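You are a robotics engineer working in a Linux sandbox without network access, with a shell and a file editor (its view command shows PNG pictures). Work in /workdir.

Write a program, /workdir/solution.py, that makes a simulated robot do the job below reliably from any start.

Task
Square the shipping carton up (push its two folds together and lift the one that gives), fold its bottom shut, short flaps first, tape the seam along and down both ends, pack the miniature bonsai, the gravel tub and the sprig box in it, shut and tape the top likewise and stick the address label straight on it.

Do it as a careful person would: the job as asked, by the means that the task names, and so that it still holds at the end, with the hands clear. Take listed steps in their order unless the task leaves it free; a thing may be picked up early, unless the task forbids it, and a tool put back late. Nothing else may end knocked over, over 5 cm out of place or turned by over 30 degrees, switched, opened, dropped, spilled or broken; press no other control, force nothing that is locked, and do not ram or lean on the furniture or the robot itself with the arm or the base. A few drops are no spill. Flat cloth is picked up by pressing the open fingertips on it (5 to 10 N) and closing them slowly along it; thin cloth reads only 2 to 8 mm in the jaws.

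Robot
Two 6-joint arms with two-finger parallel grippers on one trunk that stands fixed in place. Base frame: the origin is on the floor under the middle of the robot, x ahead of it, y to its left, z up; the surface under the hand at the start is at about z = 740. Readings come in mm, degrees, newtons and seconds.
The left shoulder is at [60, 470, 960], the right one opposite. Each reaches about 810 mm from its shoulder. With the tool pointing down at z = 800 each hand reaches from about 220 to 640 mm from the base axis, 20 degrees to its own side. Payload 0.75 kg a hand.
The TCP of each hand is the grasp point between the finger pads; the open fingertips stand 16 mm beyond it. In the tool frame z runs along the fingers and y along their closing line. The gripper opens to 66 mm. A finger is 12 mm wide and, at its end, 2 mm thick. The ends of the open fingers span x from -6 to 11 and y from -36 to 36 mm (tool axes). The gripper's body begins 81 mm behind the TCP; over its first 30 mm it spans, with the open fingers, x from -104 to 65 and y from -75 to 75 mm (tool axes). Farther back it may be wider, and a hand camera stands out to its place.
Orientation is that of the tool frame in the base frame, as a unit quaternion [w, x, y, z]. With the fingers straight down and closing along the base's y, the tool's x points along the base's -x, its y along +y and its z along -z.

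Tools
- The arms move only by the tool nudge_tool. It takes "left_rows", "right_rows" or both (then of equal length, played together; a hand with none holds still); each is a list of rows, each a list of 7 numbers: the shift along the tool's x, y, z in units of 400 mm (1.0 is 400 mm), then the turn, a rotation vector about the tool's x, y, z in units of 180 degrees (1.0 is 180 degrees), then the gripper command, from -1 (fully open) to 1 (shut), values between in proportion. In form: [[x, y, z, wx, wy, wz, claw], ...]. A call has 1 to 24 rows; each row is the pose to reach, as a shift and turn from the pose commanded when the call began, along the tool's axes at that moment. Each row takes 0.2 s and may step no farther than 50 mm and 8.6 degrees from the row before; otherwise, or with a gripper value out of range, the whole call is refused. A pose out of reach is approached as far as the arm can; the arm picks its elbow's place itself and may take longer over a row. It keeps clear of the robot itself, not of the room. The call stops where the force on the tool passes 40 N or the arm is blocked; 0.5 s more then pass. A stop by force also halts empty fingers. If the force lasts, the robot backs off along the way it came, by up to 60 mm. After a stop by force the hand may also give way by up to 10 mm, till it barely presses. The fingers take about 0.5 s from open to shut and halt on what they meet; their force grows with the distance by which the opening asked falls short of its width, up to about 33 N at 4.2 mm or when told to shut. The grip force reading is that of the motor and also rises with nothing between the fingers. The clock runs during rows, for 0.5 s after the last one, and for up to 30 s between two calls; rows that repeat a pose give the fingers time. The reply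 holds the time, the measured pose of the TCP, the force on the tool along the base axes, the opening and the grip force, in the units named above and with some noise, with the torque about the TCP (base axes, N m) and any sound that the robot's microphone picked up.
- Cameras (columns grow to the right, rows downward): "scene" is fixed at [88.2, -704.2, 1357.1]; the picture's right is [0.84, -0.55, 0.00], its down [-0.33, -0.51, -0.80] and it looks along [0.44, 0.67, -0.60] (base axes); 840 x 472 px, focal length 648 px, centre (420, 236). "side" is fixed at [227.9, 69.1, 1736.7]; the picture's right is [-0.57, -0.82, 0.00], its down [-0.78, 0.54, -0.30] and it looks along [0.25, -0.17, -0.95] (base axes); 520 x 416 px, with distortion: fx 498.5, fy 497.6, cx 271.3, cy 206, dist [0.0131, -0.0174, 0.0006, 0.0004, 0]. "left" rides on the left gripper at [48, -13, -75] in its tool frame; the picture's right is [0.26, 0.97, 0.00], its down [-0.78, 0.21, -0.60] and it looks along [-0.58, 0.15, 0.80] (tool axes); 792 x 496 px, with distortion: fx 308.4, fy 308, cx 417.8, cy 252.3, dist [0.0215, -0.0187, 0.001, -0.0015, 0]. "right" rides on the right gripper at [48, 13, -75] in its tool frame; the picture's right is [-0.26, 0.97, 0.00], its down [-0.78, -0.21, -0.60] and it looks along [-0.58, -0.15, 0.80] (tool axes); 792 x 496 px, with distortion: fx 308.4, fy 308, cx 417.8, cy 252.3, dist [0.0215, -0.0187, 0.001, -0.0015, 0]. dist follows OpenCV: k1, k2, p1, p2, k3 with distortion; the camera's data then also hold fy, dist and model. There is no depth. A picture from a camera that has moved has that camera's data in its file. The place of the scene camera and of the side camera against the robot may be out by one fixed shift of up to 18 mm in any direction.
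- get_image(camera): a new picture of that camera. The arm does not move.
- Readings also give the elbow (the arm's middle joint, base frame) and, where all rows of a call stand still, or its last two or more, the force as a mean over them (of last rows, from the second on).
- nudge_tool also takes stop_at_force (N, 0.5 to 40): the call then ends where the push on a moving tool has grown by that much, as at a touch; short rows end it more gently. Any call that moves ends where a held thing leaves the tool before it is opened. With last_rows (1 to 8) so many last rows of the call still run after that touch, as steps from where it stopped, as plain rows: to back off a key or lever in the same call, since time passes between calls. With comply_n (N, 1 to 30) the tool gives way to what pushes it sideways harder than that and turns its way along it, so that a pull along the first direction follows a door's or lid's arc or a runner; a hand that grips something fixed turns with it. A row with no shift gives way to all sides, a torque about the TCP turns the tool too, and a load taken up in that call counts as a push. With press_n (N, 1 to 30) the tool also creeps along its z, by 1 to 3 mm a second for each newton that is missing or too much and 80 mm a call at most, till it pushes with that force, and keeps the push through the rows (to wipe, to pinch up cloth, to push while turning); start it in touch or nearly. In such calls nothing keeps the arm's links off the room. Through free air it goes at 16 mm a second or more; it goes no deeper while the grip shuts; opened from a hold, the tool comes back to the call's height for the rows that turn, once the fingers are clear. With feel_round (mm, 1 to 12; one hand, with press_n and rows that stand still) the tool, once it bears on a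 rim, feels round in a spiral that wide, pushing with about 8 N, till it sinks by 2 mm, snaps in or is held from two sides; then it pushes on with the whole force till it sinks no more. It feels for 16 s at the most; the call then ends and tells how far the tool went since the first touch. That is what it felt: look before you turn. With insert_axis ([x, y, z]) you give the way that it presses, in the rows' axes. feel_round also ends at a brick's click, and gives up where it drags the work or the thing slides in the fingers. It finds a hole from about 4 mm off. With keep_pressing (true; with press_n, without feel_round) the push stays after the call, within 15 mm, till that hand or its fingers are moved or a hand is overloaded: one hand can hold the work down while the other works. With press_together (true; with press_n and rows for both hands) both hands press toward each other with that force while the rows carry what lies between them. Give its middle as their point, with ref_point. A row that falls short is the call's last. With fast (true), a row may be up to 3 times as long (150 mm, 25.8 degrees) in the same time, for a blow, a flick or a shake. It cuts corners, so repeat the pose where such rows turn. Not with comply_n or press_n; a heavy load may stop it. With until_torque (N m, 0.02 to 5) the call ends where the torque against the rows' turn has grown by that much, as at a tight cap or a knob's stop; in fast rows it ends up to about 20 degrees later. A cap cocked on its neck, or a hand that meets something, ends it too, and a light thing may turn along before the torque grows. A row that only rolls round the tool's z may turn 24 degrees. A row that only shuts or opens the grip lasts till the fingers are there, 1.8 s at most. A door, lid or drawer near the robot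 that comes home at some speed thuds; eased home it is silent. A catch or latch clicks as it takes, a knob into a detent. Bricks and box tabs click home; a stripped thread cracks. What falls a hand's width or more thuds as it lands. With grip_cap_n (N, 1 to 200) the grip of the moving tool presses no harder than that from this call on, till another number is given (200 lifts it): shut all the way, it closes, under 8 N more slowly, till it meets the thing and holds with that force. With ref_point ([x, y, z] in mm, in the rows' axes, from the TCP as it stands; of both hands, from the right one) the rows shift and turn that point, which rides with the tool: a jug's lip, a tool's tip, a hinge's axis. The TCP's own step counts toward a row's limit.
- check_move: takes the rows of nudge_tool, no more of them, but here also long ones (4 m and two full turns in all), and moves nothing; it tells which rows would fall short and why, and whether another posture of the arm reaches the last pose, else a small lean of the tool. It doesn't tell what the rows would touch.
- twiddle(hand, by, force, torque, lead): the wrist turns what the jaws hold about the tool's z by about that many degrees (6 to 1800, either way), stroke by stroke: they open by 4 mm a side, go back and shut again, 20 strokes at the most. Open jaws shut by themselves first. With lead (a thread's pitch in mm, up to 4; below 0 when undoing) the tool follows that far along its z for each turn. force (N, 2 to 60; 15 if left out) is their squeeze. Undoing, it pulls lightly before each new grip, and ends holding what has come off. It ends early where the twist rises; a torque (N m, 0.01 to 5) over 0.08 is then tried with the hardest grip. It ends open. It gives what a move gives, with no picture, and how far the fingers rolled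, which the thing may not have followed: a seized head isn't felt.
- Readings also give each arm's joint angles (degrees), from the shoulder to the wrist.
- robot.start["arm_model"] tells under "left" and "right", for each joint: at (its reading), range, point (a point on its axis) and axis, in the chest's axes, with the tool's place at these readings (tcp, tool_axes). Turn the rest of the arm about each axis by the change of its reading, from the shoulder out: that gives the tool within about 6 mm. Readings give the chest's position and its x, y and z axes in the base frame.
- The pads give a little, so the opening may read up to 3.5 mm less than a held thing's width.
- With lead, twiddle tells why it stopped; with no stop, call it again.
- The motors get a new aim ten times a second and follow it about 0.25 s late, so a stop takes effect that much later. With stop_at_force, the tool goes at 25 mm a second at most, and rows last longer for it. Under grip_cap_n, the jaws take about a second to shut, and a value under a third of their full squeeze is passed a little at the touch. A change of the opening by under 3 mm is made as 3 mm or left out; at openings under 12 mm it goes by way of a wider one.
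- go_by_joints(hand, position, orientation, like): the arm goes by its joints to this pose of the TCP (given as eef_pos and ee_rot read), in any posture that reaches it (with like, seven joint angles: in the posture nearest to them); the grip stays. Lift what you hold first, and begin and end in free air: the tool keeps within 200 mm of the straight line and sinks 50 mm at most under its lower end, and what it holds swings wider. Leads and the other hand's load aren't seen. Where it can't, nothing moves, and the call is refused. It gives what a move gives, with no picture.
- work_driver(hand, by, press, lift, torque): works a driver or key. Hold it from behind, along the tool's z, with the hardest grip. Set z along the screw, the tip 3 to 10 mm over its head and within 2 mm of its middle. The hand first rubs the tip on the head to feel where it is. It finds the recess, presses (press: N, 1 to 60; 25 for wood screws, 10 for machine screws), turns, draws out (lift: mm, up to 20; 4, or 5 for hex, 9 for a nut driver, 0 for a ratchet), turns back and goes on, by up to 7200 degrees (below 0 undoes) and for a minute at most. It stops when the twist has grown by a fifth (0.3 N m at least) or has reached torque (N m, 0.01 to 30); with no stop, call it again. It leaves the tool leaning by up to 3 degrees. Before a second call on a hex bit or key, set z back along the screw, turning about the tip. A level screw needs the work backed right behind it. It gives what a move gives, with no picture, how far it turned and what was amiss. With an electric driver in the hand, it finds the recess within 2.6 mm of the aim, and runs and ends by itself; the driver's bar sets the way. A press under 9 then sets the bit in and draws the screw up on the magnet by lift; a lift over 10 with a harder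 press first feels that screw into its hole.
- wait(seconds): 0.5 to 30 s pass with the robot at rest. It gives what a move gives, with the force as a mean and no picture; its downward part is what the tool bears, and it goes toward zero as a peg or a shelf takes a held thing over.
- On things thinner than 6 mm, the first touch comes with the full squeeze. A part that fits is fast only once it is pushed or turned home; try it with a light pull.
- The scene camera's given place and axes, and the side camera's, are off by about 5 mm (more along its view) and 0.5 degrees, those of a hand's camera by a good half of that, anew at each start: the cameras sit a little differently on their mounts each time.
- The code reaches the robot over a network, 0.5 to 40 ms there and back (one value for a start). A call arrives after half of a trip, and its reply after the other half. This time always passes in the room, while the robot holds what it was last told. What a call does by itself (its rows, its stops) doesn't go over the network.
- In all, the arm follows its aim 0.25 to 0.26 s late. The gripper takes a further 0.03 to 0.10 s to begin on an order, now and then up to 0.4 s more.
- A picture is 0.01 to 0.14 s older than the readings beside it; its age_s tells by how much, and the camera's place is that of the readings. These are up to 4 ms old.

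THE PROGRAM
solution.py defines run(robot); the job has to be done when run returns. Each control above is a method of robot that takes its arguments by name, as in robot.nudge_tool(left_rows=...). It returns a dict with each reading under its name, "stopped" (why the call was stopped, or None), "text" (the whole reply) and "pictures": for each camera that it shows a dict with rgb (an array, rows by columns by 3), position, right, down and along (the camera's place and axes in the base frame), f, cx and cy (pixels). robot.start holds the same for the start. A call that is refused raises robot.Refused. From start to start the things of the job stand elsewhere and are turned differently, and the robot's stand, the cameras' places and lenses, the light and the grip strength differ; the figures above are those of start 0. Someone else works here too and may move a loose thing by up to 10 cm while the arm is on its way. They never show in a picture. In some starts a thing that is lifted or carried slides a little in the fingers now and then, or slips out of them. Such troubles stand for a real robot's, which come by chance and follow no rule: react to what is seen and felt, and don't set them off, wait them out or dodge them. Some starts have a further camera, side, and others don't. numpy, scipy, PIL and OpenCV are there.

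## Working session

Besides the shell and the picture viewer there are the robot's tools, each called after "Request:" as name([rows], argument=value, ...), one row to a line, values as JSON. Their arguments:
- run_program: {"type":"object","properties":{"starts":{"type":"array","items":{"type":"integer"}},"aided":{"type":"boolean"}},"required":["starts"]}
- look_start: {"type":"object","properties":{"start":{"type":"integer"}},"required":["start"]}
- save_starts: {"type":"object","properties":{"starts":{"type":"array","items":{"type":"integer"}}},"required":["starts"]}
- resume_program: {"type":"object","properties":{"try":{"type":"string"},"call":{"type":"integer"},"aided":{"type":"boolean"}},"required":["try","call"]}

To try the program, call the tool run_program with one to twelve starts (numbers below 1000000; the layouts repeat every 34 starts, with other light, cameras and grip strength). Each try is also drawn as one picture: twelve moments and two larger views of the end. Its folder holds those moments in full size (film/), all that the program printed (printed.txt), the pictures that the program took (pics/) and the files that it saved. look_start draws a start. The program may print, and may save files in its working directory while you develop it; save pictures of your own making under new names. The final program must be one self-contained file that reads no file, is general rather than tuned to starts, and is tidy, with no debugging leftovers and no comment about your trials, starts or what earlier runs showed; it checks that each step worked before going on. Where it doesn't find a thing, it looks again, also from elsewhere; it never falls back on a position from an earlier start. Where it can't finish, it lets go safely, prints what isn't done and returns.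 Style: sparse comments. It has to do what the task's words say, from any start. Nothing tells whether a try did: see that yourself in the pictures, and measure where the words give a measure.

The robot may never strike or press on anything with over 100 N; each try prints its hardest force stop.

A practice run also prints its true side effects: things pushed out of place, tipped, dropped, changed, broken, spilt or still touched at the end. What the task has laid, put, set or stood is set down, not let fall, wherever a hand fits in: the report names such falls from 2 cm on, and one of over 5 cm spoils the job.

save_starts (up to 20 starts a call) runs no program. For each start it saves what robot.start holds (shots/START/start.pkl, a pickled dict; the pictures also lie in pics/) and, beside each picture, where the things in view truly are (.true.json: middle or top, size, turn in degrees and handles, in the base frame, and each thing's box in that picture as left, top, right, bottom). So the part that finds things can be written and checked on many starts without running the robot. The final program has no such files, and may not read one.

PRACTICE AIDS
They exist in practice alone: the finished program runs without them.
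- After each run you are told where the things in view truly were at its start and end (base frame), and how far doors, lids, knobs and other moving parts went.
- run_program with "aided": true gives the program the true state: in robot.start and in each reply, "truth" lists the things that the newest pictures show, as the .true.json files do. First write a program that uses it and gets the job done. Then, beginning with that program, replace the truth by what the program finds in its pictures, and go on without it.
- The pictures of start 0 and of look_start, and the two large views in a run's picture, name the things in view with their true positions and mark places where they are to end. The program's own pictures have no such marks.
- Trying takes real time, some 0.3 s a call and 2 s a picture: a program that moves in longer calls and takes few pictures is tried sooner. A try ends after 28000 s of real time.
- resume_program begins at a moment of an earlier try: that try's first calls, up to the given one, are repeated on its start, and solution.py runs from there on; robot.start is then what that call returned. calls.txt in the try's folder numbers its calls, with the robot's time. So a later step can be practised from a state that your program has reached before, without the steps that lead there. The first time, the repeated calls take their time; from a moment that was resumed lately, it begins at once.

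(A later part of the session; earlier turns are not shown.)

Request:
run_program(starts=[195,201,204,205,206,207,208,209,210,211,212,213], aided=true)

```text
start 195: the program ran to its end; ended at 1423 s after 1173 calls; force stops 3, the hardest at 40 N; side effects: none; picture: runs/126_start195/film.png
truly, at the start (base frame, mm): shipping carton middle [444.0, -36.0, 742.0], turned -66.0 degrees; miniature bonsai middle [597.0, 117.0, 783.0], turned -108.0 degrees; shipping carton inside top [399.0, -56.0, 818.0], turned -66.0 degrees; gravel tub middle [386.0, 292.0, 771.0], turned 151.0 degrees; sprig box middle [349.0, 172.0, 757.0], turned -178.0 degrees; address label middle [587.0, 261.0, 815.0], turned -111.0 degrees; shipping carton left bottom flap middle [348.0, -40.0, 748.0], turned to 0.0 degrees (shut 90.0, open 0.0); shipping carton front bottom flap middle [358.0, -74.0, 742.0], turned to 0.0 degrees (shut 90.0, open 0.0); shipping carton left wall middle [430.0, -4.0, 748.0], turned to 2.0 degrees (shut 90.0, open 0.0); shipping carton back bottom flap middle [419.0, -211.0, 751.0], turned to 0.0 degrees (shut 90.0, open 0.0); shipping carton right bottom flap middle [437.0, -241.0, 744.0], turned to -0.0 degrees (shut 90.0, open 0.0); shipping carton back wall middle [505.0, -173.0, 751.0], turned to 178.0 degrees (shut 90.0, open 0.0); shipping carton left top flap middle [512.0, 33.0, 748.0], turned to 0.0 degrees (shut 90.0, open 0.0); shipping carton front top flap middle [530.0, 3.0, 742.0], turned to 0.0 degrees (shut 90.0, open 0.0); shipping carton right wall middle [520.0, -205.0, 744.0], turned to 2.0 degrees (shut 90.0, open 0.0); shipping carton back top flap middle [591.0, -134.0, 751.0], turned to 0.0 degrees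 (shut 90.0, open 0.0)
truly, at the end (base frame, mm): shipping carton middle [426.0, -112.0, 797.0], turned -48.0 degrees; miniature bonsai middle [374.0, -172.0, 788.0], turned 5.0 degrees; shipping carton inside top [369.0, -163.0, 748.0], turned -48.0 degrees; gravel tub middle [421.0, -222.0, 778.0], turned -53.0 degrees; sprig box middle [328.0, -119.0, 765.0], turned 133.0 degrees; address label middle [350.0, -172.0, 855.0], turned -138.0 degrees; shipping carton right top flap middle [418.0, -217.0, 849.0], turned to 90.0 degrees (shut 90.0, open 0.0); shipping carton back top flap middle [339.0, -188.0, 853.0], turned to 90.3 degrees (shut 90.0, open 0.0); red tape gun middle [456.0, -451.0, 769.0], turned 9.0 degrees; shipping carton back wall middle [310.0, -213.0, 797.0], turned to 89.5 degrees (shut 90.0, open 0.0); shipping carton right wall middle [443.0, -246.0, 797.0], turned to 90.5 degrees (shut 90.0, open 0.0); shipping carton front top flap middle [398.0, -137.0, 853.0], turned to 90.2 degrees (shut 90.0, open 0.0); shipping carton left top flap middle [319.0, -108.0, 849.0], turned to 90.0 degrees (shut 90.0, open 0.0); shipping carton back bottom flap middle [339.0, -188.0, 742.0], turned to 90.0 degrees (shut 90.0, open 0.0); shipping carton front bottom flap middle [398.0, -137.0, 742.0], turned to 90.0 degrees (shut 90.0, open 0.0); shipping carton left wall middle [294.0, -79.0, 797.0], turned to 90.5 degrees (shut 90.0, open 0.0)
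truly, parts that move: shipping carton left bottom flap turns from 90 (shut) to 0 (open) degrees: 0 at the start, 0 to 141.3 on the way, 89.7 at the end; shipping carton front bottom flap turns from 90 (shut) to 0 (open) degrees: 0 at the start, -3.9 to 90.3 on the way, 90 at the end; shipping carton left wall turns from 90 (shut) to 0 (open) degrees: 2 at the start, 2 to 135 on the way, 90.5 at the end; shipping carton back bottom flap turns from 90 (shut) to 0 (open) degrees: 0 at the start, -7.6 to 90.3 on the way, 90 at the end; shipping carton right bottom flap turns from 90 (shut) to 0 (open) degrees: -0 at the start, -0.1 to 135.4 on the way, 89.7 at the end; shipping carton back wall turns from 90 (shut) to 0 (open) degrees: 178 at the start, 45 to 178 on the way, 89.5 at the end; shipping carton left top flap turns from 90 (shut) to 0 (open) degrees: 0 at the start, 0 to 140.9 on the way, 90 at the end; shipping carton front top flap turns from 90 (shut) to 0 (open) degrees: 0 at the start, -46.5 to 90.3 on the way, 90.2 at the end

start 201: the program ran to its end; ended at 1500 s after 1270 calls; force stops 0; side effects: none; picture: runs/126_start201/film.png
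truly, at the start (base frame, mm): shipping carton middle [509.0, -148.0, 742.0], turned -102.0 degrees; miniature bonsai middle [559.0, 266.0, 783.0], turned 58.0 degrees; shipping carton inside top [460.0, -138.0, 818.0], turned -102.0 degrees; gravel tub middle [400.0, 53.0, 771.0], turned 128.0 degrees; sprig box middle [517.0, 74.0, 757.0], turned -148.0 degrees; address label middle [674.0, 162.0, 815.0], turned -81.0 degrees; shipping carton back bottom flap middle [386.0, -275.0, 751.0], turned to 0.0 degrees (shut 90.0, open 0.0); shipping carton front bottom flap middle [417.0, -128.0, 742.0], turned to 0.0 degrees (shut 90.0, open 0.0); shipping carton left bottom flap middle [428.0, -95.0, 748.0], turned to 0.0 degrees (shut 90.0, open 0.0); shipping carton back wall middle [478.0, -295.0, 751.0], turned to 178.0 degrees (shut 90.0, open 0.0); shipping carton left wall middle [516.0, -114.0, 748.0], turned to 2.0 degrees (shut 90.0, open 0.0); shipping carton back top flap middle [570.0, -314.0, 751.0], turned to 0.0 degrees (shut 90.0, open 0.0); shipping carton front top flap middle [601.0, -168.0, 742.0], turned to 0.0 degrees (shut 90.0, open 0.0); shipping carton left top flap middle [604.0, -132.0, 748.0], turned to 0.0 degrees (shut 90.0, open 0.0)
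truly, at the end (base frame, mm): shipping carton middle [492.0, -117.0, 797.0], turned -48.0 degrees; miniature bonsai middle [445.0, -178.0, 788.0], turned -138.0 degrees; gravel tub middle [488.0, -228.0, 778.0], turned -40.0 degrees; sprig box middle [394.0, -120.0, 765.0], turned 131.0 degrees; address label middle [416.0, -181.0, 855.0], turned -139.0 degrees; shipping carton back top flap middle [407.0, -195.0, 853.0], turned to 90.3 degrees (shut 90.0, open 0.0); shipping carton right top flap middle [484.0, -224.0, 849.0], turned to 90.0 degrees (shut 90.0, open 0.0); shipping carton back wall middle [378.0, -220.0, 797.0], turned to 90.8 degrees (shut 90.0, open 0.0); shipping carton right wall middle [509.0, -252.0, 797.0], turned to 89.2 degrees (shut 90.0, open 0.0); shipping carton front top flap middle [463.0, -142.0, 853.0], turned to 90.2 degrees (shut 90.0, open 0.0); shipping carton left top flap middle [386.0, -113.0, 849.0], turned to 90.0 degrees (shut 90.0, open 0.0); shipping carton back bottom flap middle [407.0, -195.0, 742.0], turned to 90.0 degrees (shut 90.0, open 0.0); red tape gun middle [590.0, -515.0, 769.0], turned 4.0 degrees; shipping carton left wall middle [361.0, -85.0, 797.0], turned to 89.2 degrees (shut 90.0, open 0.0); shipping carton front bottom flap middle [463.0, -142.0, 742.0], turned to 90.0 degrees (shut 90.0, open 0.0); shipping carton left bottom flap middle [386.0, -113.0, 745.0], turned to 89.7 degrees (shut 90.0, open 0.0)
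truly, parts that move: shipping carton back bottom flap turns from 90 (shut) to 0 (open) degrees: 0 at the start, -4.3 to 90.3 on the way, 90 at the end; shipping carton front bottom flap turns from 90 (shut) to 0 (open) degrees: 0 at the start, -4 to 90.3 on the way, 90 at the end; shipping carton left bottom flap turns from 90 (shut) to 0 (open) degrees: 0 at the start, -0.3 to 140.8 on the way, 89.7 at the end; shipping carton back wall turns from 90 (shut) to 0 (open) degrees: 178 at the start, 47.6 to 178 on the way, 90.8 at the end; shipping carton left wall turns from 90 (shut) to 0 (open) degrees: 2 at the start, 2 to 132.4 on the way, 89.2 at the end; shipping carton back top flap turns from 90 (shut) to 0 (open) degrees: 0 at the start, -46 to 90.3 on the way, 90.3 at the end; shipping carton front top flap turns from 90 (shut) to 0 (open) degrees: 0 at the start, -44.6 to 90.3 on the way, 90.2 at the end; shipping carton left top flap turns from 90 (shut) to 0 (open) degrees: 0 at the start, -3.8 to 141 on the way, 90 at the end

start 204: the program ran to its end; ended at 1417 s after 1202 calls; force stops 0; side effects: none; picture: runs/126_start204/film.png
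truly, at the start (base frame, mm): shipping carton middle [378.0, -83.0, 742.0], turned -62.0 degrees; miniature bonsai middle [362.0, 198.0, 783.0], turned 145.0 degrees; shipping carton inside top [334.0, -106.0, 818.0], turned -62.0 degrees; gravel tub middle [288.0, 104.0, 771.0], turned -175.0 degrees; sprig box middle [497.0, 205.0, 757.0], turned 128.0 degrees; address label middle [607.0, 207.0, 815.0], turned -89.0 degrees; shipping carton left bottom flap middle [282.0, -94.0, 748.0], turned to 0.0 degrees (shut 90.0, open 0.0); shipping carton front bottom flap middle [294.0, -127.0, 742.0], turned to 0.0 degrees (shut 90.0, open 0.0); shipping carton left wall middle [361.0, -52.0, 748.0], turned to 2.0 degrees (shut 90.0, open 0.0); shipping carton back bottom flap middle [364.0, -260.0, 751.0], turned to 0.0 degrees (shut 90.0, open 0.0); shipping carton back wall middle [447.0, -216.0, 751.0], turned to 178.0 degrees (shut 90.0, open 0.0); shipping carton left top flap middle [441.0, -11.0, 748.0], turned to 0.0 degrees (shut 90.0, open 0.0); shipping carton front top flap middle [461.0, -40.0, 742.0], turned to 0.0 degrees (shut 90.0, open 0.0); shipping carton right bottom flap middle [384.0, -289.0, 744.0], turned to -0.0 degrees (shut 90.0, open 0.0); shipping carton right wall middle [464.0, -247.0, 744.0], turned to 2.0 degrees (shut 90.0, open 0.0); shipping carton back top flap middle [530.0, -173.0, 751.0], turned to 0.0 degrees (shut 90.0, open 0.0)
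truly, at the end (base frame, mm): shipping carton middle [434.0, -125.0, 797.0], turned -50.0 degrees; miniature bonsai middle [381.0, -183.0, 786.0], turned -48.0 degrees; shipping carton inside top [375.0, -174.0, 748.0], turned -50.0 degrees; gravel tub middle [426.0, -233.0, 778.0], turned 17.0 degrees; sprig box middle [335.0, -127.0, 765.0], turned 129.0 degrees; address label middle [357.0, -184.0, 855.0], turned -141.0 degrees; shipping carton right top flap middle [422.0, -232.0, 849.0], turned to 90.0 degrees (shut 90.0, open 0.0); shipping carton back top flap middle [346.0, -200.0, 853.0], turned to 90.3 degrees (shut 90.0, open 0.0); shipping carton back wall middle [316.0, -224.0, 797.0], turned to 90.5 degrees (shut 90.0, open 0.0); shipping carton right wall middle [446.0, -261.0, 797.0], turned to 89.5 degrees (shut 90.0, open 0.0); shipping carton front top flap middle [404.0, -150.0, 853.0], turned to 90.2 degrees (shut 90.0, open 0.0); shipping carton left top flap middle [328.0, -118.0, 849.0], turned to 90.0 degrees (shut 90.0, open 0.0); shipping carton back bottom flap middle [346.0, -200.0, 742.0], turned to 90.0 degrees (shut 90.0, open 0.0); red tape gun middle [556.0, -476.0, 769.0], turned 10.0 degrees; shipping carton front bottom flap middle [404.0, -150.0, 742.0], turned to 90.0 degrees (shut 90.0, open 0.0); shipping carton left wall middle [304.0, -89.0, 797.0], turned to 89.5 degrees (shut 90.0, open 0.0)
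truly, parts that move: shipping carton left bottom flap turns from 90 (shut) to 0 (open) degrees: 0 at the start, 0 to 141.3 on the way, 89.7 at the end; shipping carton front bottom flap turns from 90 (shut) to 0 (open) degrees: 0 at the start, -3.7 to 90.3 on the way, 90 at the end; shipping carton left wall turns from 90 (shut) to 0 (open) degrees: 2 at the start, 2 to 135 on the way, 89.5 at the end; shipping carton back bottom flap turns from 90 (shut) to 0 (open) degrees: 0 at the start, -3.2 to 90.3 on the way, 90 at the end; shipping carton back wall turns from 90 (shut) to 0 (open) degrees: 178 at the start, 45 to 178 on the way, 90.5 at the end; shipping carton left top flap turns from 90 (shut) to 0 (open) degrees: 0 at the start, -3.9 to 141.2 on the way, 90 at the end; shipping carton front top flap turns from 90 (shut) to 0 (open) degrees: 0 at the start, -45.1 to 90.3 on the way, 90.2 at the end; shipping carton right bottom flap turns from 90 (shut) to 0 (open) degrees: -0 at the start, -1 to 141 on the way, 89.7 at the end

start 205: the program ran to its end; ended at 1273 s after 1084 calls; force stops 0; side effects: none; picture: runs/126_start205/film.png
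truly, at the start (base frame, mm): shipping carton middle [423.0, -92.0, 742.0], turned -95.0 degrees; miniature bonsai middle [360.0, 124.0, 783.0], turned -84.0 degrees; shipping carton inside top [374.0, -88.0, 818.0], turned -95.0 degrees; gravel tub middle [374.0, 203.0, 771.0], turned 100.0 degrees; sprig box middle [256.0, 223.0, 757.0], turned -92.0 degrees; address label middle [505.0, 170.0, 815.0], turned -90.0 degrees; label feeder middle [531.0, 170.0, 777.0], turned -90.0 degrees; shipping carton left bottom flap middle [337.0, -49.0, 748.0], turned to 0.0 degrees (shut 90.0, open 0.0); shipping carton front bottom flap middle [330.0, -84.0, 742.0], turned to 0.0 degrees (shut 90.0, open 0.0); shipping carton left wall middle [426.0, -57.0, 748.0], turned to 2.0 degrees (shut 90.0, open 0.0); shipping carton back bottom flap middle [316.0, -233.0, 751.0], turned to 0.0 degrees (shut 90.0, open 0.0); shipping carton back wall middle [410.0, -241.0, 751.0], turned to 178.0 degrees (shut 90.0, open 0.0); shipping carton left top flap middle [516.0, -65.0, 748.0], turned to 0.0 degrees (shut 90.0, open 0.0); shipping carton front top flap middle [516.0, -100.0, 742.0], turned to 0.0 degrees (shut 90.0, open 0.0); shipping carton right bottom flap middle [317.0, -268.0, 744.0], turned to -0.0 degrees (shut 90.0, open 0.0); shipping carton right wall middle [407.0, -277.0, 744.0], turned to 2.0 degrees (shut 90.0, open 0.0)
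truly, at the end (base frame, mm): shipping carton middle [431.0, -122.0, 797.0], turned -49.0 degrees; miniature bonsai middle [381.0, -180.0, 786.0], turned 95.0 degrees; shipping carton inside top [373.0, -173.0, 748.0], turned -49.0 degrees; gravel tub middle [428.0, -232.0, 778.0], turned -92.0 degrees; sprig box middle [332.0, -127.0, 765.0], turned -48.0 degrees; address label middle [357.0, -184.0, 855.0], turned -138.0 degrees; shipping carton right top flap middle [422.0, -229.0, 849.0], turned to 90.0 degrees (shut 90.0, open 0.0); shipping carton back top flap middle [345.0, -199.0, 853.0], turned to 90.3 degrees (shut 90.0, open 0.0); red tape gun middle [417.0, -507.0, 769.0], turned 9.0 degrees; shipping carton back wall middle [316.0, -224.0, 797.0], turned to 90.5 degrees (shut 90.0, open 0.0); shipping carton right wall middle [447.0, -257.0, 797.0], turned to 89.5 degrees (shut 90.0, open 0.0); shipping carton front top flap middle [402.0, -147.0, 853.0], turned to 90.2 degrees (shut 90.0, open 0.0); shipping carton left top flap middle [325.0, -117.0, 849.0], turned to 90.0 degrees (shut 90.0, open 0.0); shipping carton back bottom flap middle [345.0, -199.0, 742.0], turned to 90.0 degrees (shut 90.0, open 0.0); shipping carton front bottom flap middle [402.0, -147.0, 742.0], turned to 90.0 degrees (shut 90.0, open 0.0); shipping carton left wall middle [300.0, -89.0, 797.0], turned to 89.5 degrees (shut 90.0, open 0.0)
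truly, parts that move: shipping carton left bottom flap turns from 90 (shut) to 0 (open) degrees: 0 at the start, 0 to 141.1 on the way, 89.7 at the end; shipping carton front bottom flap turns from 90 (shut) to 0 (open) degrees: 0 at the start, -2.3 to 90.3 on the way, 90 at the end; shipping carton left wall turns from 90 (shut) to 0 (open) degrees: 2 at the start, 2 to 135 on the way, 89.5 at the end; shipping carton back bottom flap turns from 90 (shut) to 0 (open) degrees: 0 at the start, -6.3 to 90.3 on the way, 90 at the end; shipping carton back wall turns from 90 (shut) to 0 (open) degrees: 178 at the start, 45 to 178 on the way, 90.5 at the end; shipping carton left top flap turns from 90 (shut) to 0 (open) degrees: 0 at the start, 0 to 141.5 on the way, 90 at the end; shipping carton front top flap turns from 90 (shut) to 0 (open) degrees: 0 at the start, -45.3 to 90.3 on the way, 90.2 at the end; shipping carton right bottom flap turns from 90 (shut) to 0 (open) degrees: -0 at the start, -0.1 to 122.4 on the way, 89.7 at the end

start 206: the program ran to its end; ended at 1974 s after 1470 calls; force stops 0; side effects: none; picture: runs/126_start206/film.png
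truly, at the start (base frame, mm): shipping carton middle [450.0, -105.0, 742.0], turned -90.0 degrees; miniature bonsai middle [560.0, 51.0, 783.0], turned 41.0 degrees; shipping carton inside top [400.0, -105.0, 818.0], turned -90.0 degrees; gravel tub middle [445.0, 232.0, 771.0], turned -13.0 degrees; sprig box middle [323.0, 105.0, 757.0], turned -154.0 degrees; address label middle [555.0, 170.0, 815.0], turned -90.0 degrees; shipping carton front bottom flap middle [356.0, -105.0, 742.0], turned to 0.0 degrees (shut 90.0, open 0.0); shipping carton back bottom flap middle [356.0, -255.0, 751.0], turned to 0.0 degrees (shut 90.0, open 0.0); shipping carton left bottom flap middle [360.0, -70.0, 748.0], turned to 0.0 degrees (shut 90.0, open 0.0); shipping carton back wall middle [450.0, -255.0, 751.0], turned to 178.0 degrees (shut 90.0, open 0.0); shipping carton left wall middle [450.0, -70.0, 748.0], turned to 2.0 degrees (shut 90.0, open 0.0); shipping carton left top flap middle [540.0, -70.0, 748.0], turned to 0.0 degrees (shut 90.0, open 0.0); shipping carton front top flap middle [544.0, -105.0, 742.0], turned to 0.0 degrees (shut 90.0, open 0.0); shipping carton back top flap middle [544.0, -255.0, 751.0], turned to 0.0 degrees (shut 90.0, open 0.0)
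truly, at the end (base frame, mm): shipping carton middle [432.0, -118.0, 797.0], turned -50.0 degrees; miniature bonsai middle [379.0, -176.0, 786.0], turned -118.0 degrees; shipping carton inside top [374.0, -168.0, 748.0], turned -50.0 degrees; gravel tub middle [430.0, -227.0, 778.0], turned 146.0 degrees; sprig box middle [332.0, -121.0, 765.0], turned 130.0 degrees; address label middle [359.0, -183.0, 855.0], turned -140.0 degrees; shipping carton right top flap middle [422.0, -225.0, 849.0], turned to 90.0 degrees (shut 90.0, open 0.0); shipping carton back top flap middle [345.0, -194.0, 853.0], turned to 90.3 degrees (shut 90.0, open 0.0); shipping carton back wall middle [316.0, -219.0, 797.0], turned to 90.6 degrees (shut 90.0, open 0.0); shipping carton right wall middle [447.0, -254.0, 797.0], turned to 89.4 degrees (shut 90.0, open 0.0); red tape gun middle [467.0, -507.0, 769.0], turned 9.0 degrees; shipping carton front top flap middle [403.0, -143.0, 853.0], turned to 90.2 degrees (shut 90.0, open 0.0); shipping carton left top flap middle [327.0, -112.0, 849.0], turned to 90.0 degrees (shut 90.0, open 0.0); shipping carton back bottom flap middle [345.0, -194.0, 742.0], turned to 90.0 degrees (shut 90.0, open 0.0); shipping carton front bottom flap middle [403.0, -143.0, 742.0], turned to 90.0 degrees (shut 90.0, open 0.0); shipping carton left wall middle [302.0, -83.0, 797.0], turned to 89.4 degrees (shut 90.0, open 0.0)
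truly, parts that move: shipping carton front bottom flap turns from 90 (shut) to 0 (open) degrees: 0 at the start, -3.5 to 90.3 on the way, 90 at the end; shipping carton back bottom flap turns from 90 (shut) to 0 (open) degrees: 0 at the start, -6.4 to 90.3 on the way, 90 at the end; shipping carton left bottom flap turns from 90 (shut) to 0 (open) degrees: 0 at the start, 0 to 141.2 on the way, 89.7 at the end; shipping carton back wall turns from 90 (shut) to 0 (open) degrees: 178 at the start, 45 to 178 on the way, 90.6 at the end; shipping carton left wall turns from 90 (shut) to 0 (open) degrees: 2 at the start, 2 to 135 on the way, 89.4 at the end; shipping carton left top flap turns from 90 (shut) to 0 (open) degrees: 0 at the start, 0 to 140.8 on the way, 90 at the end; shipping carton front top flap turns from 90 (shut) to 0 (open) degrees: 0 at the start, -45.5 to 90.3 on the way, 90.2 at the end; shipping carton back top flap turns from 90 (shut) to 0 (open) degrees: 0 at the start, -44.2 to 90.3 on the way, 90.3 at the end

start 207: the program ran to its end; ended at 1296 s after 1134 calls; force stops 0; side effects: none; picture: runs/126_start207/film.png
truly, at the start (base frame, mm): shipping carton middle [404.0, -180.0, 742.0], turned -64.0 degrees; miniature bonsai middle [388.0, 240.0, 783.0], turned -116.0 degrees; shipping carton inside top [359.0, -202.0, 818.0], turned -64.0 degrees; gravel tub middle [504.0, 5.0, 771.0], turned 164.0 degrees; sprig box middle [349.0, 26.0, 757.0], turned -28.0 degrees; address label middle [603.0, 113.0, 815.0], turned -83.0 degrees; shipping carton left bottom flap middle [307.0, -188.0, 748.0], turned to 0.0 degrees (shut 90.0, open 0.0); shipping carton front bottom flap middle [319.0, -222.0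, 742.0], turned to 0.0 degrees (shut 90.0, open 0.0); shipping carton left wall middle [388.0, -149.0, 748.0], turned to 2.0 degrees (shut 90.0, open 0.0); shipping carton back bottom flap middle [385.0, -356.0, 751.0], turned to 0.0 degrees (shut 90.0, open 0.0); shipping carton back wall middle [469.0, -315.0, 751.0], turned to 178.0 degrees (shut 90.0, open 0.0); shipping carton left top flap middle [469.0, -109.0, 748.0], turned to 0.0 degrees (shut 90.0, open 0.0); shipping carton front top flap middle [488.0, -139.0, 742.0], turned to 0.0 degrees (shut 90.0, open 0.0); shipping carton back top flap middle [554.0, -274.0, 751.0], turned to 0.0 degrees (shut 90.0, open 0.0); label feeder middle [629.0, 116.0, 777.0], turned -83.0 degrees
truly, at the end (base frame, mm): miniature bonsai middle [386.0, -181.0, 788.0], turned 52.0 degrees; shipping carton inside top [373.0, -171.0, 748.0], turned -51.0 degrees; gravel tub middle [425.0, -233.0, 778.0], turned -69.0 degrees; sprig box middle [333.0, -122.0, 765.0], turned -53.0 degrees; address label middle [356.0, -182.0, 855.0], turned -141.0 degrees; shipping carton right top flap middle [420.0, -229.0, 849.0], turned to 90.0 degrees (shut 90.0, open 0.0); shipping carton back top flap middle [344.0, -197.0, 853.0], turned to 90.3 degrees (shut 90.0, open 0.0); shipping carton right wall middle [444.0, -258.0, 797.0], turned to 89.4 degrees (shut 90.0, open 0.0); shipping carton back wall middle [314.0, -221.0, 797.0], turned to 90.6 degrees (shut 90.0, open 0.0); shipping carton front top flap middle [403.0, -147.0, 853.0], turned to 90.2 degrees (shut 90.0, open 0.0); red tape gun middle [471.0, -581.0, 769.0], turned -14.0 degrees; shipping carton left top flap middle [327.0, -115.0, 849.0], turned to 90.0 degrees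 (shut 90.0, open 0.0); shipping carton back bottom flap middle [344.0, -197.0, 742.0], turned to 90.0 degrees (shut 90.0, open 0.0); shipping carton front bottom flap middle [403.0, -147.0, 742.0], turned to 90.0 degrees (shut 90.0, open 0.0); shipping carton left wall middle [302.0, -85.0, 797.0], turned to 89.4 degrees (shut 90.0, open 0.0); shipping carton left bottom flap middle [327.0, -115.0, 745.0], turned to 89.7 degrees (shut 90.0, open 0.0)
truly, parts that move: shipping carton left bottom flap turns from 90 (shut) to 0 (open) degrees: 0 at the start, 0 to 141.2 on the way, 89.7 at the end; shipping carton front bottom flap turns from 90 (shut) to 0 (open) degrees: 0 at the start, -1.5 to 90.3 on the way, 90 at the end; shipping carton left wall turns from 90 (shut) to 0 (open) degrees: 2 at the start, 2 to 135 on the way, 89.4 at the end; shipping carton back bottom flap turns from 90 (shut) to 0 (open) degrees: 0 at the start, -6.2 to 90.3 on the way, 90 at the end; shipping carton back wall turns from 90 (shut) to 0 (open) degrees: 178 at the start, 45 to 178 on the way, 90.6 at the end; shipping carton left top flap turns from 90 (shut) to 0 (open) degrees: 0 at the start, 0 to 141.7 on the way, 90 at the end; shipping carton front top flap turns from 90 (shut) to 0 (open) degrees: 0 at the start, -45.4 to 90.3 on the way, 90.2 at the end; shipping carton back top flap turns from 90 (shut) to 0 (open) degrees: 0 at the start, -45.3 to 90.3 on the way, 90.3 at the end

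start 208: the program ran to its end; ended at 1368 s after 1157 calls; force stops 0; side effects: none; picture: runs/126_start208/film.png
truly, at the start (base frame, mm): shipping carton middle [409.0, -143.0, 742.0], turned -81.0 degrees; miniature bonsai middle [468.0, 251.0, 783.0], turned 105.0 degrees; shipping carton inside top [360.0, -150.0, 818.0], turned -81.0 degrees; gravel tub middle [618.0, 220.0, 771.0], turned 66.0 degrees; sprig box middle [481.0, 154.0, 757.0], turned -13.0 degrees; address label middle [660.0, 108.0, 815.0], turned -91.0 degrees; shipping carton left bottom flap middle [315.0, -122.0, 748.0], turned to 0.0 degrees (shut 90.0, open 0.0); shipping carton front bottom flap middle [316.0, -157.0, 742.0], turned to 0.0 degrees (shut 90.0, open 0.0); shipping carton left wall middle [404.0, -108.0, 748.0], turned to 2.0 degrees (shut 90.0, open 0.0); shipping carton back bottom flap middle [339.0, -305.0, 751.0], turned to 0.0 degrees (shut 90.0, open 0.0); shipping carton back wall middle [432.0, -291.0, 751.0], turned to 178.0 degrees (shut 90.0, open 0.0); shipping carton right bottom flap middle [348.0, -339.0, 744.0], turned to -0.0 degrees (shut 90.0, open 0.0); shipping carton left top flap middle [493.0, -95.0, 748.0], turned to 0.0 degrees (shut 90.0, open 0.0); shipping carton front top flap middle [502.0, -129.0, 742.0], turned to 0.0 degrees (shut 90.0, open 0.0); shipping carton right wall middle [437.0, -326.0, 744.0], turned to 2.0 degrees (shut 90.0, open 0.0); label feeder middle [686.0, 108.0, 777.0], turned -91.0 degrees
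truly, at the end (base frame, mm): shipping carton middle [441.0, -146.0, 797.0], turned -47.0 degrees; miniature bonsai middle [398.0, -209.0, 788.0], turned -93.0 degrees; shipping carton inside top [385.0, -199.0, 748.0], turned -47.0 degrees; gravel tub middle [441.0, -256.0, 778.0], turned 150.0 degrees; sprig box middle [346.0, -154.0, 765.0], turned -48.0 degrees; address label middle [372.0, -217.0, 855.0], turned -138.0 degrees; shipping carton back top flap middle [358.0, -226.0, 853.0], turned to 90.3 degrees (shut 90.0, open 0.0); shipping carton right top flap middle [436.0, -253.0, 849.0], turned to 90.0 degrees (shut 90.0, open 0.0); shipping carton back wall middle [330.0, -252.0, 797.0], turned to 90.6 degrees (shut 90.0, open 0.0); shipping carton right wall middle [462.0, -280.0, 797.0], turned to 89.4 degrees (shut 90.0, open 0.0); shipping carton front top flap middle [413.0, -172.0, 853.0], turned to 90.3 degrees (shut 90.0, open 0.0); shipping carton left top flap middle [335.0, -145.0, 849.0], turned to 90.0 degrees (shut 90.0, open 0.0); red tape gun middle [516.0, -486.0, 769.0], turned -3.0 degrees; shipping carton back bottom flap middle [358.0, -226.0, 742.0], turned to 90.0 degrees (shut 90.0, open 0.0); shipping carton left wall middle [308.0, -118.0, 797.0], turned to 89.4 degrees (shut 90.0, open 0.0); shipping carton front bottom flap middle [413.0, -172.0, 742.0], turned to 90.0 degrees (shut 90.0, open 0.0)
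truly, parts that move: shipping carton left bottom flap turns from 90 (shut) to 0 (open) degrees: 0 at the start, 0 to 141.4 on the way, 89.7 at the end; shipping carton front bottom flap turns from 90 (shut) to 0 (open) degrees: 0 at the start, -1.5 to 90.3 on the way, 90 at the end; shipping carton left wall turns from 90 (shut) to 0 (open) degrees: 2 at the start, 2 to 134.8 on the way, 89.4 at the end; shipping carton back bottom flap turns from 90 (shut) to 0 (open) degrees: 0 at the start, -6.9 to 90.3 on the way, 90 at the end; shipping carton back wall turns from 90 (shut) to 0 (open) degrees: 178 at the start, 45.2 to 178 on the way, 90.6 at the end; shipping carton right bottom flap turns from 90 (shut) to 0 (open) degrees: -0 at the start, -2.2 to 123.1 on the way, 89.7 at the end; shipping carton left top flap turns from 90 (shut) to 0 (open) degrees: 0 at the start, 0 to 141.4 on the way, 90 at the end; shipping carton front top flap turns from 90 (shut) to 0 (open) degrees: 0 at the start, -45.1 to 90.3 on the way, 90.3 at the end

start 209: the program ran to its end; ended at 1616 s after 1305 calls; force stops 0; side effects: none; picture: runs/126_start209/film.png
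truly, at the start (base frame, mm): miniature bonsai middle [454.0, 189.0, 783.0], turned 51.0 degrees; shipping carton inside top [448.0, -153.0, 818.0], turned -99.0 degrees; gravel tub middle [326.0, 96.0, 771.0], turned 68.0 degrees; sprig box middle [446.0, 62.0, 757.0], turned 128.0 degrees; address label middle [578.0, 71.0, 815.0], turned -73.0 degrees; shipping carton front bottom flap middle [404.0, -146.0, 742.0], turned to 0.0 degrees (shut 90.0, open 0.0); shipping carton left bottom flap middle [414.0, -112.0, 748.0], turned to 0.0 degrees (shut 90.0, open 0.0); shipping carton back bottom flap middle [381.0, -294.0, 751.0], turned to 0.0 degrees (shut 90.0, open 0.0); shipping carton right bottom flap middle [379.0, -330.0, 744.0], turned to -0.0 degrees (shut 90.0, open 0.0); shipping carton left wall middle [503.0, -127.0, 748.0], turned to 2.0 degrees (shut 90.0, open 0.0); shipping carton back wall middle [473.0, -309.0, 751.0], turned to 178.0 degrees (shut 90.0, open 0.0); shipping carton right wall middle [468.0, -344.0, 744.0], turned to 2.0 degrees (shut 90.0, open 0.0); shipping carton left top flap middle [591.0, -141.0, 748.0], turned to 0.0 degrees (shut 90.0, open 0.0); shipping carton front top flap middle [590.0, -176.0, 742.0], turned to 0.0 degrees (shut 90.0, open 0.0); shipping carton back top flap middle [566.0, -324.0, 751.0], turned to 0.0 degrees (shut 90.0, open 0.0); shipping carton right top flap middle [556.0, -358.0, 744.0], turned to -0.0 degrees (shut 90.0, open 0.0)
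truly, at the end (base frame, mm): miniature bonsai middle [376.0, -174.0, 788.0], turned -129.0 degrees; shipping carton inside top [368.0, -164.0, 748.0], turned -50.0 degrees; gravel tub middle [418.0, -226.0, 778.0], turned 179.0 degrees; sprig box middle [327.0, -120.0, 765.0], turned -51.0 degrees; address label middle [351.0, -177.0, 855.0], turned -140.0 degrees; shipping carton right top flap middle [415.0, -221.0, 849.0], turned to 90.0 degrees (shut 90.0, open 0.0); shipping carton back top flap middle [339.0, -191.0, 853.0], turned to 90.3 degrees (shut 90.0, open 0.0); shipping carton right wall middle [440.0, -250.0, 797.0], turned to 89.4 degrees (shut 90.0, open 0.0); shipping carton back wall middle [310.0, -215.0, 797.0], turned to 90.6 degrees (shut 90.0, open 0.0); red tape gun middle [445.0, -514.0, 769.0], turned -3.0 degrees; shipping carton front top flap middle [397.0, -139.0, 853.0], turned to 90.2 degrees (shut 90.0, open 0.0); shipping carton left top flap middle [321.0, -109.0, 849.0], turned to 90.0 degrees (shut 90.0, open 0.0); shipping carton back bottom flap middle [339.0, -191.0, 742.0], turned to 90.0 degrees (shut 90.0, open 0.0); shipping carton front bottom flap middle [397.0, -139.0, 742.0], turned to 90.0 degrees (shut 90.0, open 0.0); shipping carton left wall middle [296.0, -80.0, 797.0], turned to 89.4 degrees (shut 90.0, open 0.0); shipping carton left bottom flap middle [321.0, -109.0, 745.0], turned to 89.7 degrees (shut 90.0, open 0.0)
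truly, parts that move: shipping carton front bottom flap turns from 90 (shut) to 0 (open) degrees: 0 at the start, -4.7 to 90.3 on the way, 90 at the end; shipping carton left bottom flap turns from 90 (shut) to 0 (open) degrees: 0 at the start, 0 to 141.6 on the way, 89.7 at the end; shipping carton back bottom flap turns from 90 (shut) to 0 (open) degrees: 0 at the start, -6.7 to 90.3 on the way, 90 at the end; shipping carton right bottom flap turns from 90 (shut) to 0 (open) degrees: -0 at the start, -0 to 141 on the way, 89.7 at the end; shipping carton left wall turns from 90 (shut) to 0 (open) degrees: 2 at the start, 2 to 135 on the way, 89.4 at the end; shipping carton back wall turns from 90 (shut) to 0 (open) degrees: 178 at the start, 45 to 178 on the way, 90.6 at the end; shipping carton right wall turns from 90 (shut) to 0 (open) degrees: 2 at the start, 2 to 135 on the way, 89.4 at the end; shipping carton left top flap turns from 90 (shut) to 0 (open) degrees: 0 at the start, 0 to 141.1 on the way, 90 at the end

start 210: the program ran to its end; ended at 781 s after 590 calls; force stops 0; side effects: none; picture: runs/126_start210/film.png
truly, at the start (base frame, mm): shipping carton middle [355.0, -157.0, 742.0], turned -102.0 degrees; miniature bonsai middle [377.0, 239.0, 783.0], turned -178.0 degrees; shipping carton inside top [307.0, -147.0, 818.0], turned -102.0 degrees; gravel tub middle [410.0, 136.0, 771.0], turned -123.0 degrees; sprig box middle [400.0, 27.0, 757.0], turned 110.0 degrees; address label middle [513.0, 216.0, 815.0], turned -109.0 degrees; shipping carton left wall middle [362.0, -123.0, 748.0], turned to 2.0 degrees (shut 90.0, open 0.0); shipping carton left bottom flap middle [274.0, -105.0, 748.0], turned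 to 0.0 degrees (shut 90.0, open 0.0); shipping carton front bottom flap middle [263.0, -138.0, 742.0], turned to 0.0 degrees (shut 90.0, open 0.0); shipping carton left top flap middle [450.0, -142.0, 748.0], turned to 0.0 degrees (shut 90.0, open 0.0); shipping carton back wall middle [324.0, -304.0, 751.0], turned to 178.0 degrees (shut 90.0, open 0.0); shipping carton front top flap middle [447.0, -177.0, 742.0], turned to 0.0 degrees (shut 90.0, open 0.0); shipping carton back bottom flap middle [233.0, -285.0, 751.0], turned to 0.0 degrees (shut 90.0, open 0.0); shipping carton back top flap middle [416.0, -323.0, 751.0], turned to 0.0 degrees (shut 90.0, open 0.0); label feeder middle [537.0, 207.0, 777.0], turned -109.0 degrees; leaflet middle [713.0, -123.0, 873.0], turned -86.0 degrees
truly, at the end (base frame, mm): shipping carton middle [412.0, -14.0, 742.0], turned -101.0 degrees; miniature bonsai middle [346.0, 311.0, 783.0], turned -170.0 degrees; shipping carton inside top [364.0, -4.0, 819.0], turned -101.0 degrees; gravel tub middle [556.0, 384.0, 771.0], turned -89.0 degrees; sprig box middle [476.0, 314.0, 782.0], turned 142.0 degrees; address label middle [513.0, 216.0, 815.0], turned -109.0 degrees; red tape gun middle [468.0, -507.0, 769.0], turned 19.0 degrees; shipping carton right wall middle [375.0, -195.0, 744.0], turned to 2.0 degrees (shut 90.0, open 0.0); shipping carton right bottom flap middle [287.0, -177.0, 744.0], turned to -0.1 degrees (shut 90.0, open 0.0); shipping carton right top flap middle [464.0, -213.0, 744.0], turned to -0.0 degrees (shut 90.0, open 0.0); shipping carton back wall middle [382.0, -161.0, 751.0], turned to 178.0 degrees (shut 90.0, open 0.0); shipping carton back bottom flap middle [290.0, -142.0, 751.0],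 turned to 0.5 degrees (shut 90.0, open 0.0); shipping carton back top flap middle [474.0, -179.0, 751.0], turned to 0.0 degrees (shut 90.0, open 0.0); label feeder middle [537.0, 207.0, 777.0], turned -109.0 degrees
truly, parts that move: shipping carton left wall turns from 90 (shut) to 0 (open) degrees: 2 at the start, 2 to 2 on the way, 2 at the end; shipping carton left bottom flap turns from 90 (shut) to 0 (open) degrees: 0 at the start, 0 to 0 on the way, 0 at the end; shipping carton front bottom flap turns from 90 (shut) to 0 (open) degrees: 0 at the start, 0 to 0 on the way, 0 at the end; shipping carton left top flap turns from 90 (shut) to 0 (open) degrees: 0 at the start, 0 to 0 on the way, 0 at the end; shipping carton back wall turns from 90 (shut) to 0 (open) degrees: 178 at the start, 178 to 178 on the way, 178 at the end; shipping carton front top flap turns from 90 (shut) to 0 (open) degrees: 0 at the start, 0 to 0 on the way, 0 at the end; shipping carton back bottom flap turns from 90 (shut) to 0 (open) degrees: 0 at the start, 0 to 0.5 on the way, 0.5 at the end; shipping carton back top flap turns from 90 (shut) to 0 (open) degrees: 0 at the start, 0 to 0 on the way, 0 at the end

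start 211: the program ran to its end; ended at 1331 s after 1136 calls; force stops 0; side effects: none; picture: runs/126_start211/film.png
truly, at the start (base frame, mm): shipping carton middle [450.0, -55.0, 742.0], turned -90.0 degrees; miniature bonsai middle [456.0, 315.0, 783.0], turned -162.0 degrees; shipping carton inside top [400.0, -55.0, 818.0], turned -90.0 degrees; gravel tub middle [312.0, 283.0, 771.0], turned 174.0 degrees; sprig box middle [315.0, 152.0, 757.0], turned -12.0 degrees; address label middle [555.0, 220.0, 815.0], turned -90.0 degrees; shipping carton left bottom flap middle [360.0, -20.0, 748.0], turned to 0.0 degrees (shut 90.0, open 0.0); shipping carton front bottom flap middle [356.0, -55.0, 742.0], turned to 0.0 degrees (shut 90.0, open 0.0); shipping carton left wall middle [450.0, -20.0, 748.0], turned to 2.0 degrees (shut 90.0, open 0.0); shipping carton back bottom flap middle [356.0, -205.0, 751.0], turned to 0.0 degrees (shut 90.0, open 0.0); shipping carton back wall middle [450.0, -205.0, 751.0], turned to 178.0 degrees (shut 90.0, open 0.0); shipping carton left top flap middle [540.0, -20.0, 748.0], turned to 0.0 degrees (shut 90.0, open 0.0); shipping carton right bottom flap middle [360.0, -240.0, 744.0], turned to -0.0 degrees (shut 90.0, open 0.0); shipping carton front top flap middle [544.0, -55.0, 742.0], turned to 0.0 degrees (shut 90.0, open 0.0); shipping carton right wall middle [450.0, -240.0, 744.0], turned to 2.0 degrees (shut 90.0, open 0.0); shipping carton back top flap middle [544.0, -205.0, 751.0], turned to 0.0 degrees (shut 90.0, open 0.0)
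truly, at the end (base frame, mm): shipping carton middle [422.0, -127.0, 797.0], turned -47.0 degrees; miniature bonsai middle [375.0, -187.0, 788.0], turned -9.0 degrees; shipping carton inside top [366.0, -180.0, 748.0], turned -47.0 degrees; gravel tub middle [422.0, -238.0, 778.0], turned -132.0 degrees; sprig box middle [327.0, -135.0, 765.0], turned 132.0 degrees; address label middle [346.0, -193.0, 855.0], turned -137.0 degrees; shipping carton right top flap middle [417.0, -234.0, 849.0], turned to 89.9 degrees (shut 90.0, open 0.0); shipping carton back top flap middle [339.0, -208.0, 853.0], turned to 89.8 degrees (shut 90.0, open 0.0); shipping carton back wall middle [311.0, -234.0, 797.0], turned to 90.5 degrees (shut 90.0, open 0.0); shipping carton right wall middle [444.0, -262.0, 797.0], turned to 89.5 degrees (shut 90.0, open 0.0); red tape gun middle [469.0, -457.0, 769.0], turned 10.0 degrees; shipping carton front top flap middle [394.0, -154.0, 853.0], turned to 90.2 degrees (shut 90.0, open 0.0); shipping carton left top flap middle [316.0, -127.0, 849.0], turned to 89.9 degrees (shut 90.0, open 0.0); shipping carton back bottom flap middle [339.0, -208.0, 742.0], turned to 90.0 degrees (shut 90.0, open 0.0); shipping carton left wall middle [290.0, -99.0, 797.0], turned to 89.5 degrees (shut 90.0, open 0.0); shipping carton front bottom flap middle [394.0, -154.0, 742.0], turned to 90.0 degrees (shut 90.0, open 0.0)
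truly, parts that move: shipping carton left bottom flap turns from 90 (shut) to 0 (open) degrees: 0 at the start, -0.2 to 141.1 on the way, 89.7 at the end; shipping carton front bottom flap turns from 90 (shut) to 0 (open) degrees: 0 at the start, -3.7 to 90.3 on the way, 90 at the end; shipping carton left wall turns from 90 (shut) to 0 (open) degrees: 2 at the start, 2 to 134.8 on the way, 89.5 at the end; shipping carton back bottom flap turns from 90 (shut) to 0 (open) degrees: 0 at the start, -4.5 to 90.3 on the way, 90 at the end; shipping carton back wall turns from 90 (shut) to 0 (open) degrees: 178 at the start, 45.2 to 178 on the way, 90.5 at the end; shipping carton left top flap turns from 90 (shut) to 0 (open) degrees: 0 at the start, -2.8 to 141.3 on the way, 89.9 at the end; shipping carton right bottom flap turns from 90 (shut) to 0 (open) degrees: -0 at the start, -0 to 141.1 on the way, 89.7 at the end; shipping carton front top flap turns from 90 (shut) to 0 (open) degrees: 0 at the start, -44.4 to 90.3 on the way, 90.2 at the end

start 212: the program ran to its end; ended at 1610 s after 1310 calls; force stops 1, the hardest at 51 N; side effects: none; picture: runs/126_start212/film.png
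truly, at the start (base frame, mm): shipping carton middle [420.0, -168.0, 742.0], turned -91.0 degrees; miniature bonsai middle [497.0, 26.0, 783.0], turned -38.0 degrees; shipping carton inside top [371.0, -167.0, 818.0], turned -91.0 degrees; gravel tub middle [311.0, -4.0, 771.0], turned -116.0 degrees; sprig box middle [422.0, 232.0, 757.0], turned 98.0 degrees; address label middle [531.0, 196.0, 815.0], turned -62.0 degrees; shipping carton left bottom flap middle [331.0, -131.0, 748.0], turned to 0.0 degrees (shut 90.0, open 0.0); shipping carton front bottom flap middle [327.0, -166.0, 742.0], turned to 0.0 degrees (shut 90.0, open 0.0); shipping carton left wall middle [421.0, -132.0, 748.0], turned to 2.0 degrees (shut 90.0, open 0.0); label feeder middle [554.0, 208.0, 777.0], turned -62.0 degrees; shipping carton back bottom flap middle [325.0, -316.0, 751.0], turned to 0.0 degrees (shut 90.0, open 0.0); shipping carton left top flap middle [511.0, -134.0, 748.0], turned to 0.0 degrees (shut 90.0, open 0.0); shipping carton back wall middle [419.0, -317.0, 751.0], turned to 178.0 degrees (shut 90.0, open 0.0); shipping carton front top flap middle [514.0, -169.0, 742.0], turned to 0.0 degrees (shut 90.0, open 0.0); shipping carton back top flap middle [512.0, -319.0, 751.0], turned to 0.0 degrees (shut 90.0, open 0.0)
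truly, at the end (base frame, mm): shipping carton middle [436.0, -119.0, 797.0], turned -49.0 degrees; miniature bonsai middle [388.0, -178.0, 788.0], turned 149.0 degrees; shipping carton inside top [378.0, -170.0, 748.0], turned -49.0 degrees; gravel tub middle [429.0, -228.0, 778.0], turned 66.0 degrees; sprig box middle [338.0, -124.0, 765.0], turned -51.0 degrees; address label middle [358.0, -176.0, 855.0], turned -139.0 degrees; shipping carton right top flap middle [427.0, -226.0, 849.0], turned to 89.9 degrees (shut 90.0, open 0.0); shipping carton back top flap middle [350.0, -196.0, 853.0], turned to 90.3 degrees (shut 90.0, open 0.0); shipping carton back wall middle [321.0, -221.0, 797.0], turned to 90.4 degrees (shut 90.0, open 0.0); shipping carton right wall middle [452.0, -254.0, 797.0], turned to 89.6 degrees (shut 90.0, open 0.0); shipping carton front top flap middle [407.0, -144.0, 853.0], turned to 90.2 degrees (shut 90.0, open 0.0); shipping carton left top flap middle [330.0, -115.0, 849.0], turned to 90.0 degrees (shut 90.0, open 0.0); shipping carton back bottom flap middle [350.0, -196.0, 742.0], turned to 90.0 degrees (shut 90.0, open 0.0); label feeder middle [554.0, 208.0, 777.0], turned -62.0 degrees; shipping carton front bottom flap middle [407.0, -144.0, 742.0], turned to 90.0 degrees (shut 90.0, open 0.0); shipping carton left wall middle [304.0, -86.0, 797.0], turned to 89.6 degrees (shut 90.0, open 0.0)
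truly, parts that move: shipping carton left bottom flap turns from 90 (shut) to 0 (open) degrees: 0 at the start, 0 to 140.8 on the way, 89.7 at the end; shipping carton front bottom flap turns from 90 (shut) to 0 (open) degrees: 0 at the start, -2.1 to 90.3 on the way, 90 at the end; shipping carton left wall turns from 90 (shut) to 0 (open) degrees: 2 at the start, 2 to 135 on the way, 89.6 at the end; shipping carton back bottom flap turns from 90 (shut) to 0 (open) degrees: 0 at the start, -6.4 to 90.3 on the way, 90 at the end; shipping carton left top flap turns from 90 (shut) to 0 (open) degrees: 0 at the start, -0.5 to 141 on the way, 90 at the end; shipping carton back wall turns from 90 (shut) to 0 (open) degrees: 178 at the start, 45 to 178 on the way, 90.4 at the end; shipping carton front top flap turns from 90 (shut) to 0 (open) degrees: 0 at the start, -45.3 to 90.3 on the way, 90.2 at the end; shipping carton back top flap turns from 90 (shut) to 0 (open) degrees: 0 at the start, -45.1 to 90.3 on the way, 90.3 at the end

start 213: the program ran to its end; ended at 436 s after 267 calls; force stops 5, the hardest at 56 N; side effects: miniature bonsai was let fall 4 cm into its place; picture: runs/126_start213/film.png
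truly, at the start (base frame, mm): shipping carton middle [361.0, -143.0, 742.0], turned -88.0 degrees; miniature bonsai middle [442.0, 59.0, 783.0], turned 154.0 degrees; shipping carton inside top [311.0, -145.0, 818.0], turned -88.0 degrees; gravel tub middle [336.0, 252.0, 771.0], turned -30.0 degrees; sprig box middle [339.0, 126.0, 757.0], turned -158.0 degrees; address label middle [506.0, 202.0, 815.0], turned -100.0 degrees; shipping carton back wall middle [367.0, -293.0, 751.0], turned to 178.0 degrees (shut 90.0, open 0.0); label feeder middle [531.0, 197.0, 777.0], turned -100.0 degrees; shipping carton left wall middle [360.0, -108.0, 748.0], turned to 2.0 degrees (shut 90.0, open 0.0); shipping carton back bottom flap middle [273.0, -297.0, 751.0], turned to 0.0 degrees (shut 90.0, open 0.0); shipping carton back top flap middle [460.0, -290.0, 751.0], turned to 0.0 degrees (shut 90.0, open 0.0); shipping carton front bottom flap middle [267.0, -147.0, 742.0], turned to 0.0 degrees (shut 90.0, open 0.0); shipping carton front top flap middle [455.0, -140.0, 742.0], turned to 0.0 degrees (shut 90.0, open 0.0); shipping carton left bottom flap middle [270.0, -112.0, 748.0], turned to 0.0 degrees (shut 90.0, open 0.0); shipping carton left top flap middle [450.0, -105.0, 748.0], turned to 0.0 degrees (shut 90.0, open 0.0); red tape gun middle [511.0, -498.0, 769.0], turned 8.0 degrees
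truly, at the end (base frame, mm): miniature bonsai middle [544.0, 348.0, 766.0], turned 168.0 degrees; shipping carton inside top [311.0, -145.0, 818.0], turned -88.0 degrees; gravel tub middle [295.0, 314.0, 771.0], turned -25.0 degrees; sprig box middle [426.0, 324.0, 757.0], turned -128.0 degrees; address label middle [506.0, 203.0, 815.0], turned -101.0 degrees; shipping carton back wall middle [367.0, -293.0, 751.0], turned to 178.0 degrees (shut 90.0, open 0.0); shipping carton back bottom flap middle [273.0, -297.0, 751.0], turned to 0.0 degrees (shut 90.0, open 0.0); shipping carton back top flap middle [460.0, -290.0, 751.0], turned to 0.0 degrees (shut 90.0, open 0.0); red tape gun middle [511.0, -498.0, 769.0], turned 8.0 degrees; shipping carton front bottom flap middle [267.0, -147.0, 742.0], turned to 0.0 degrees (shut 90.0, open 0.0); label feeder middle [531.0, 198.0, 777.0], turned -101.0 degrees; shipping carton front top flap middle [455.0, -140.0, 742.0], turned to 0.0 degrees (shut 90.0, open 0.0); shipping carton left wall middle [360.0, -108.0, 748.0], turned to 2.0 degrees (shut 90.0, open 0.0); shipping carton left bottom flap middle [270.0, -112.0, 748.0], turned to 0.0 degrees (shut 90.0, open 0.0); shipping carton left top flap middle [450.0, -105.0, 748.0], turned to 0.0 degrees (shut 90.0, open 0.0)
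truly, parts that move: shipping carton back wall turns from 90 (shut) to 0 (open) degrees: 178 at the start, 178 to 178 on the way, 178 at the end; shipping carton left wall turns from 90 (shut) to 0 (open) degrees: 2 at the start, 2 to 2 on the way, 2 at the end; shipping carton back bottom flap turns from 90 (shut) to 0 (open) degrees: 0 at the start, 0 to 0 on the way, 0 at the end; shipping carton back top flap turns from 90 (shut) to 0 (open) degrees: 0 at the start, 0 to 0 on the way, 0 at the end; shipping carton front bottom flap turns from 90 (shut) to 0 (open) degrees: 0 at the start, 0 to 0 on the way, 0 at the end; shipping carton front top flap turns from 90 (shut) to 0 (open) degrees: 0 at the start, 0 to 0 on the way, 0 at the end; shipping carton left bottom flap turns from 90 (shut) to 0 (open) degrees: 0 at the start, 0 to 0 on the way, 0 at the end; shipping carton left top flap turns from 90 (shut) to 0 (open) degrees: 0 at the start, 0 to 0 on the way, 0 at the end
```

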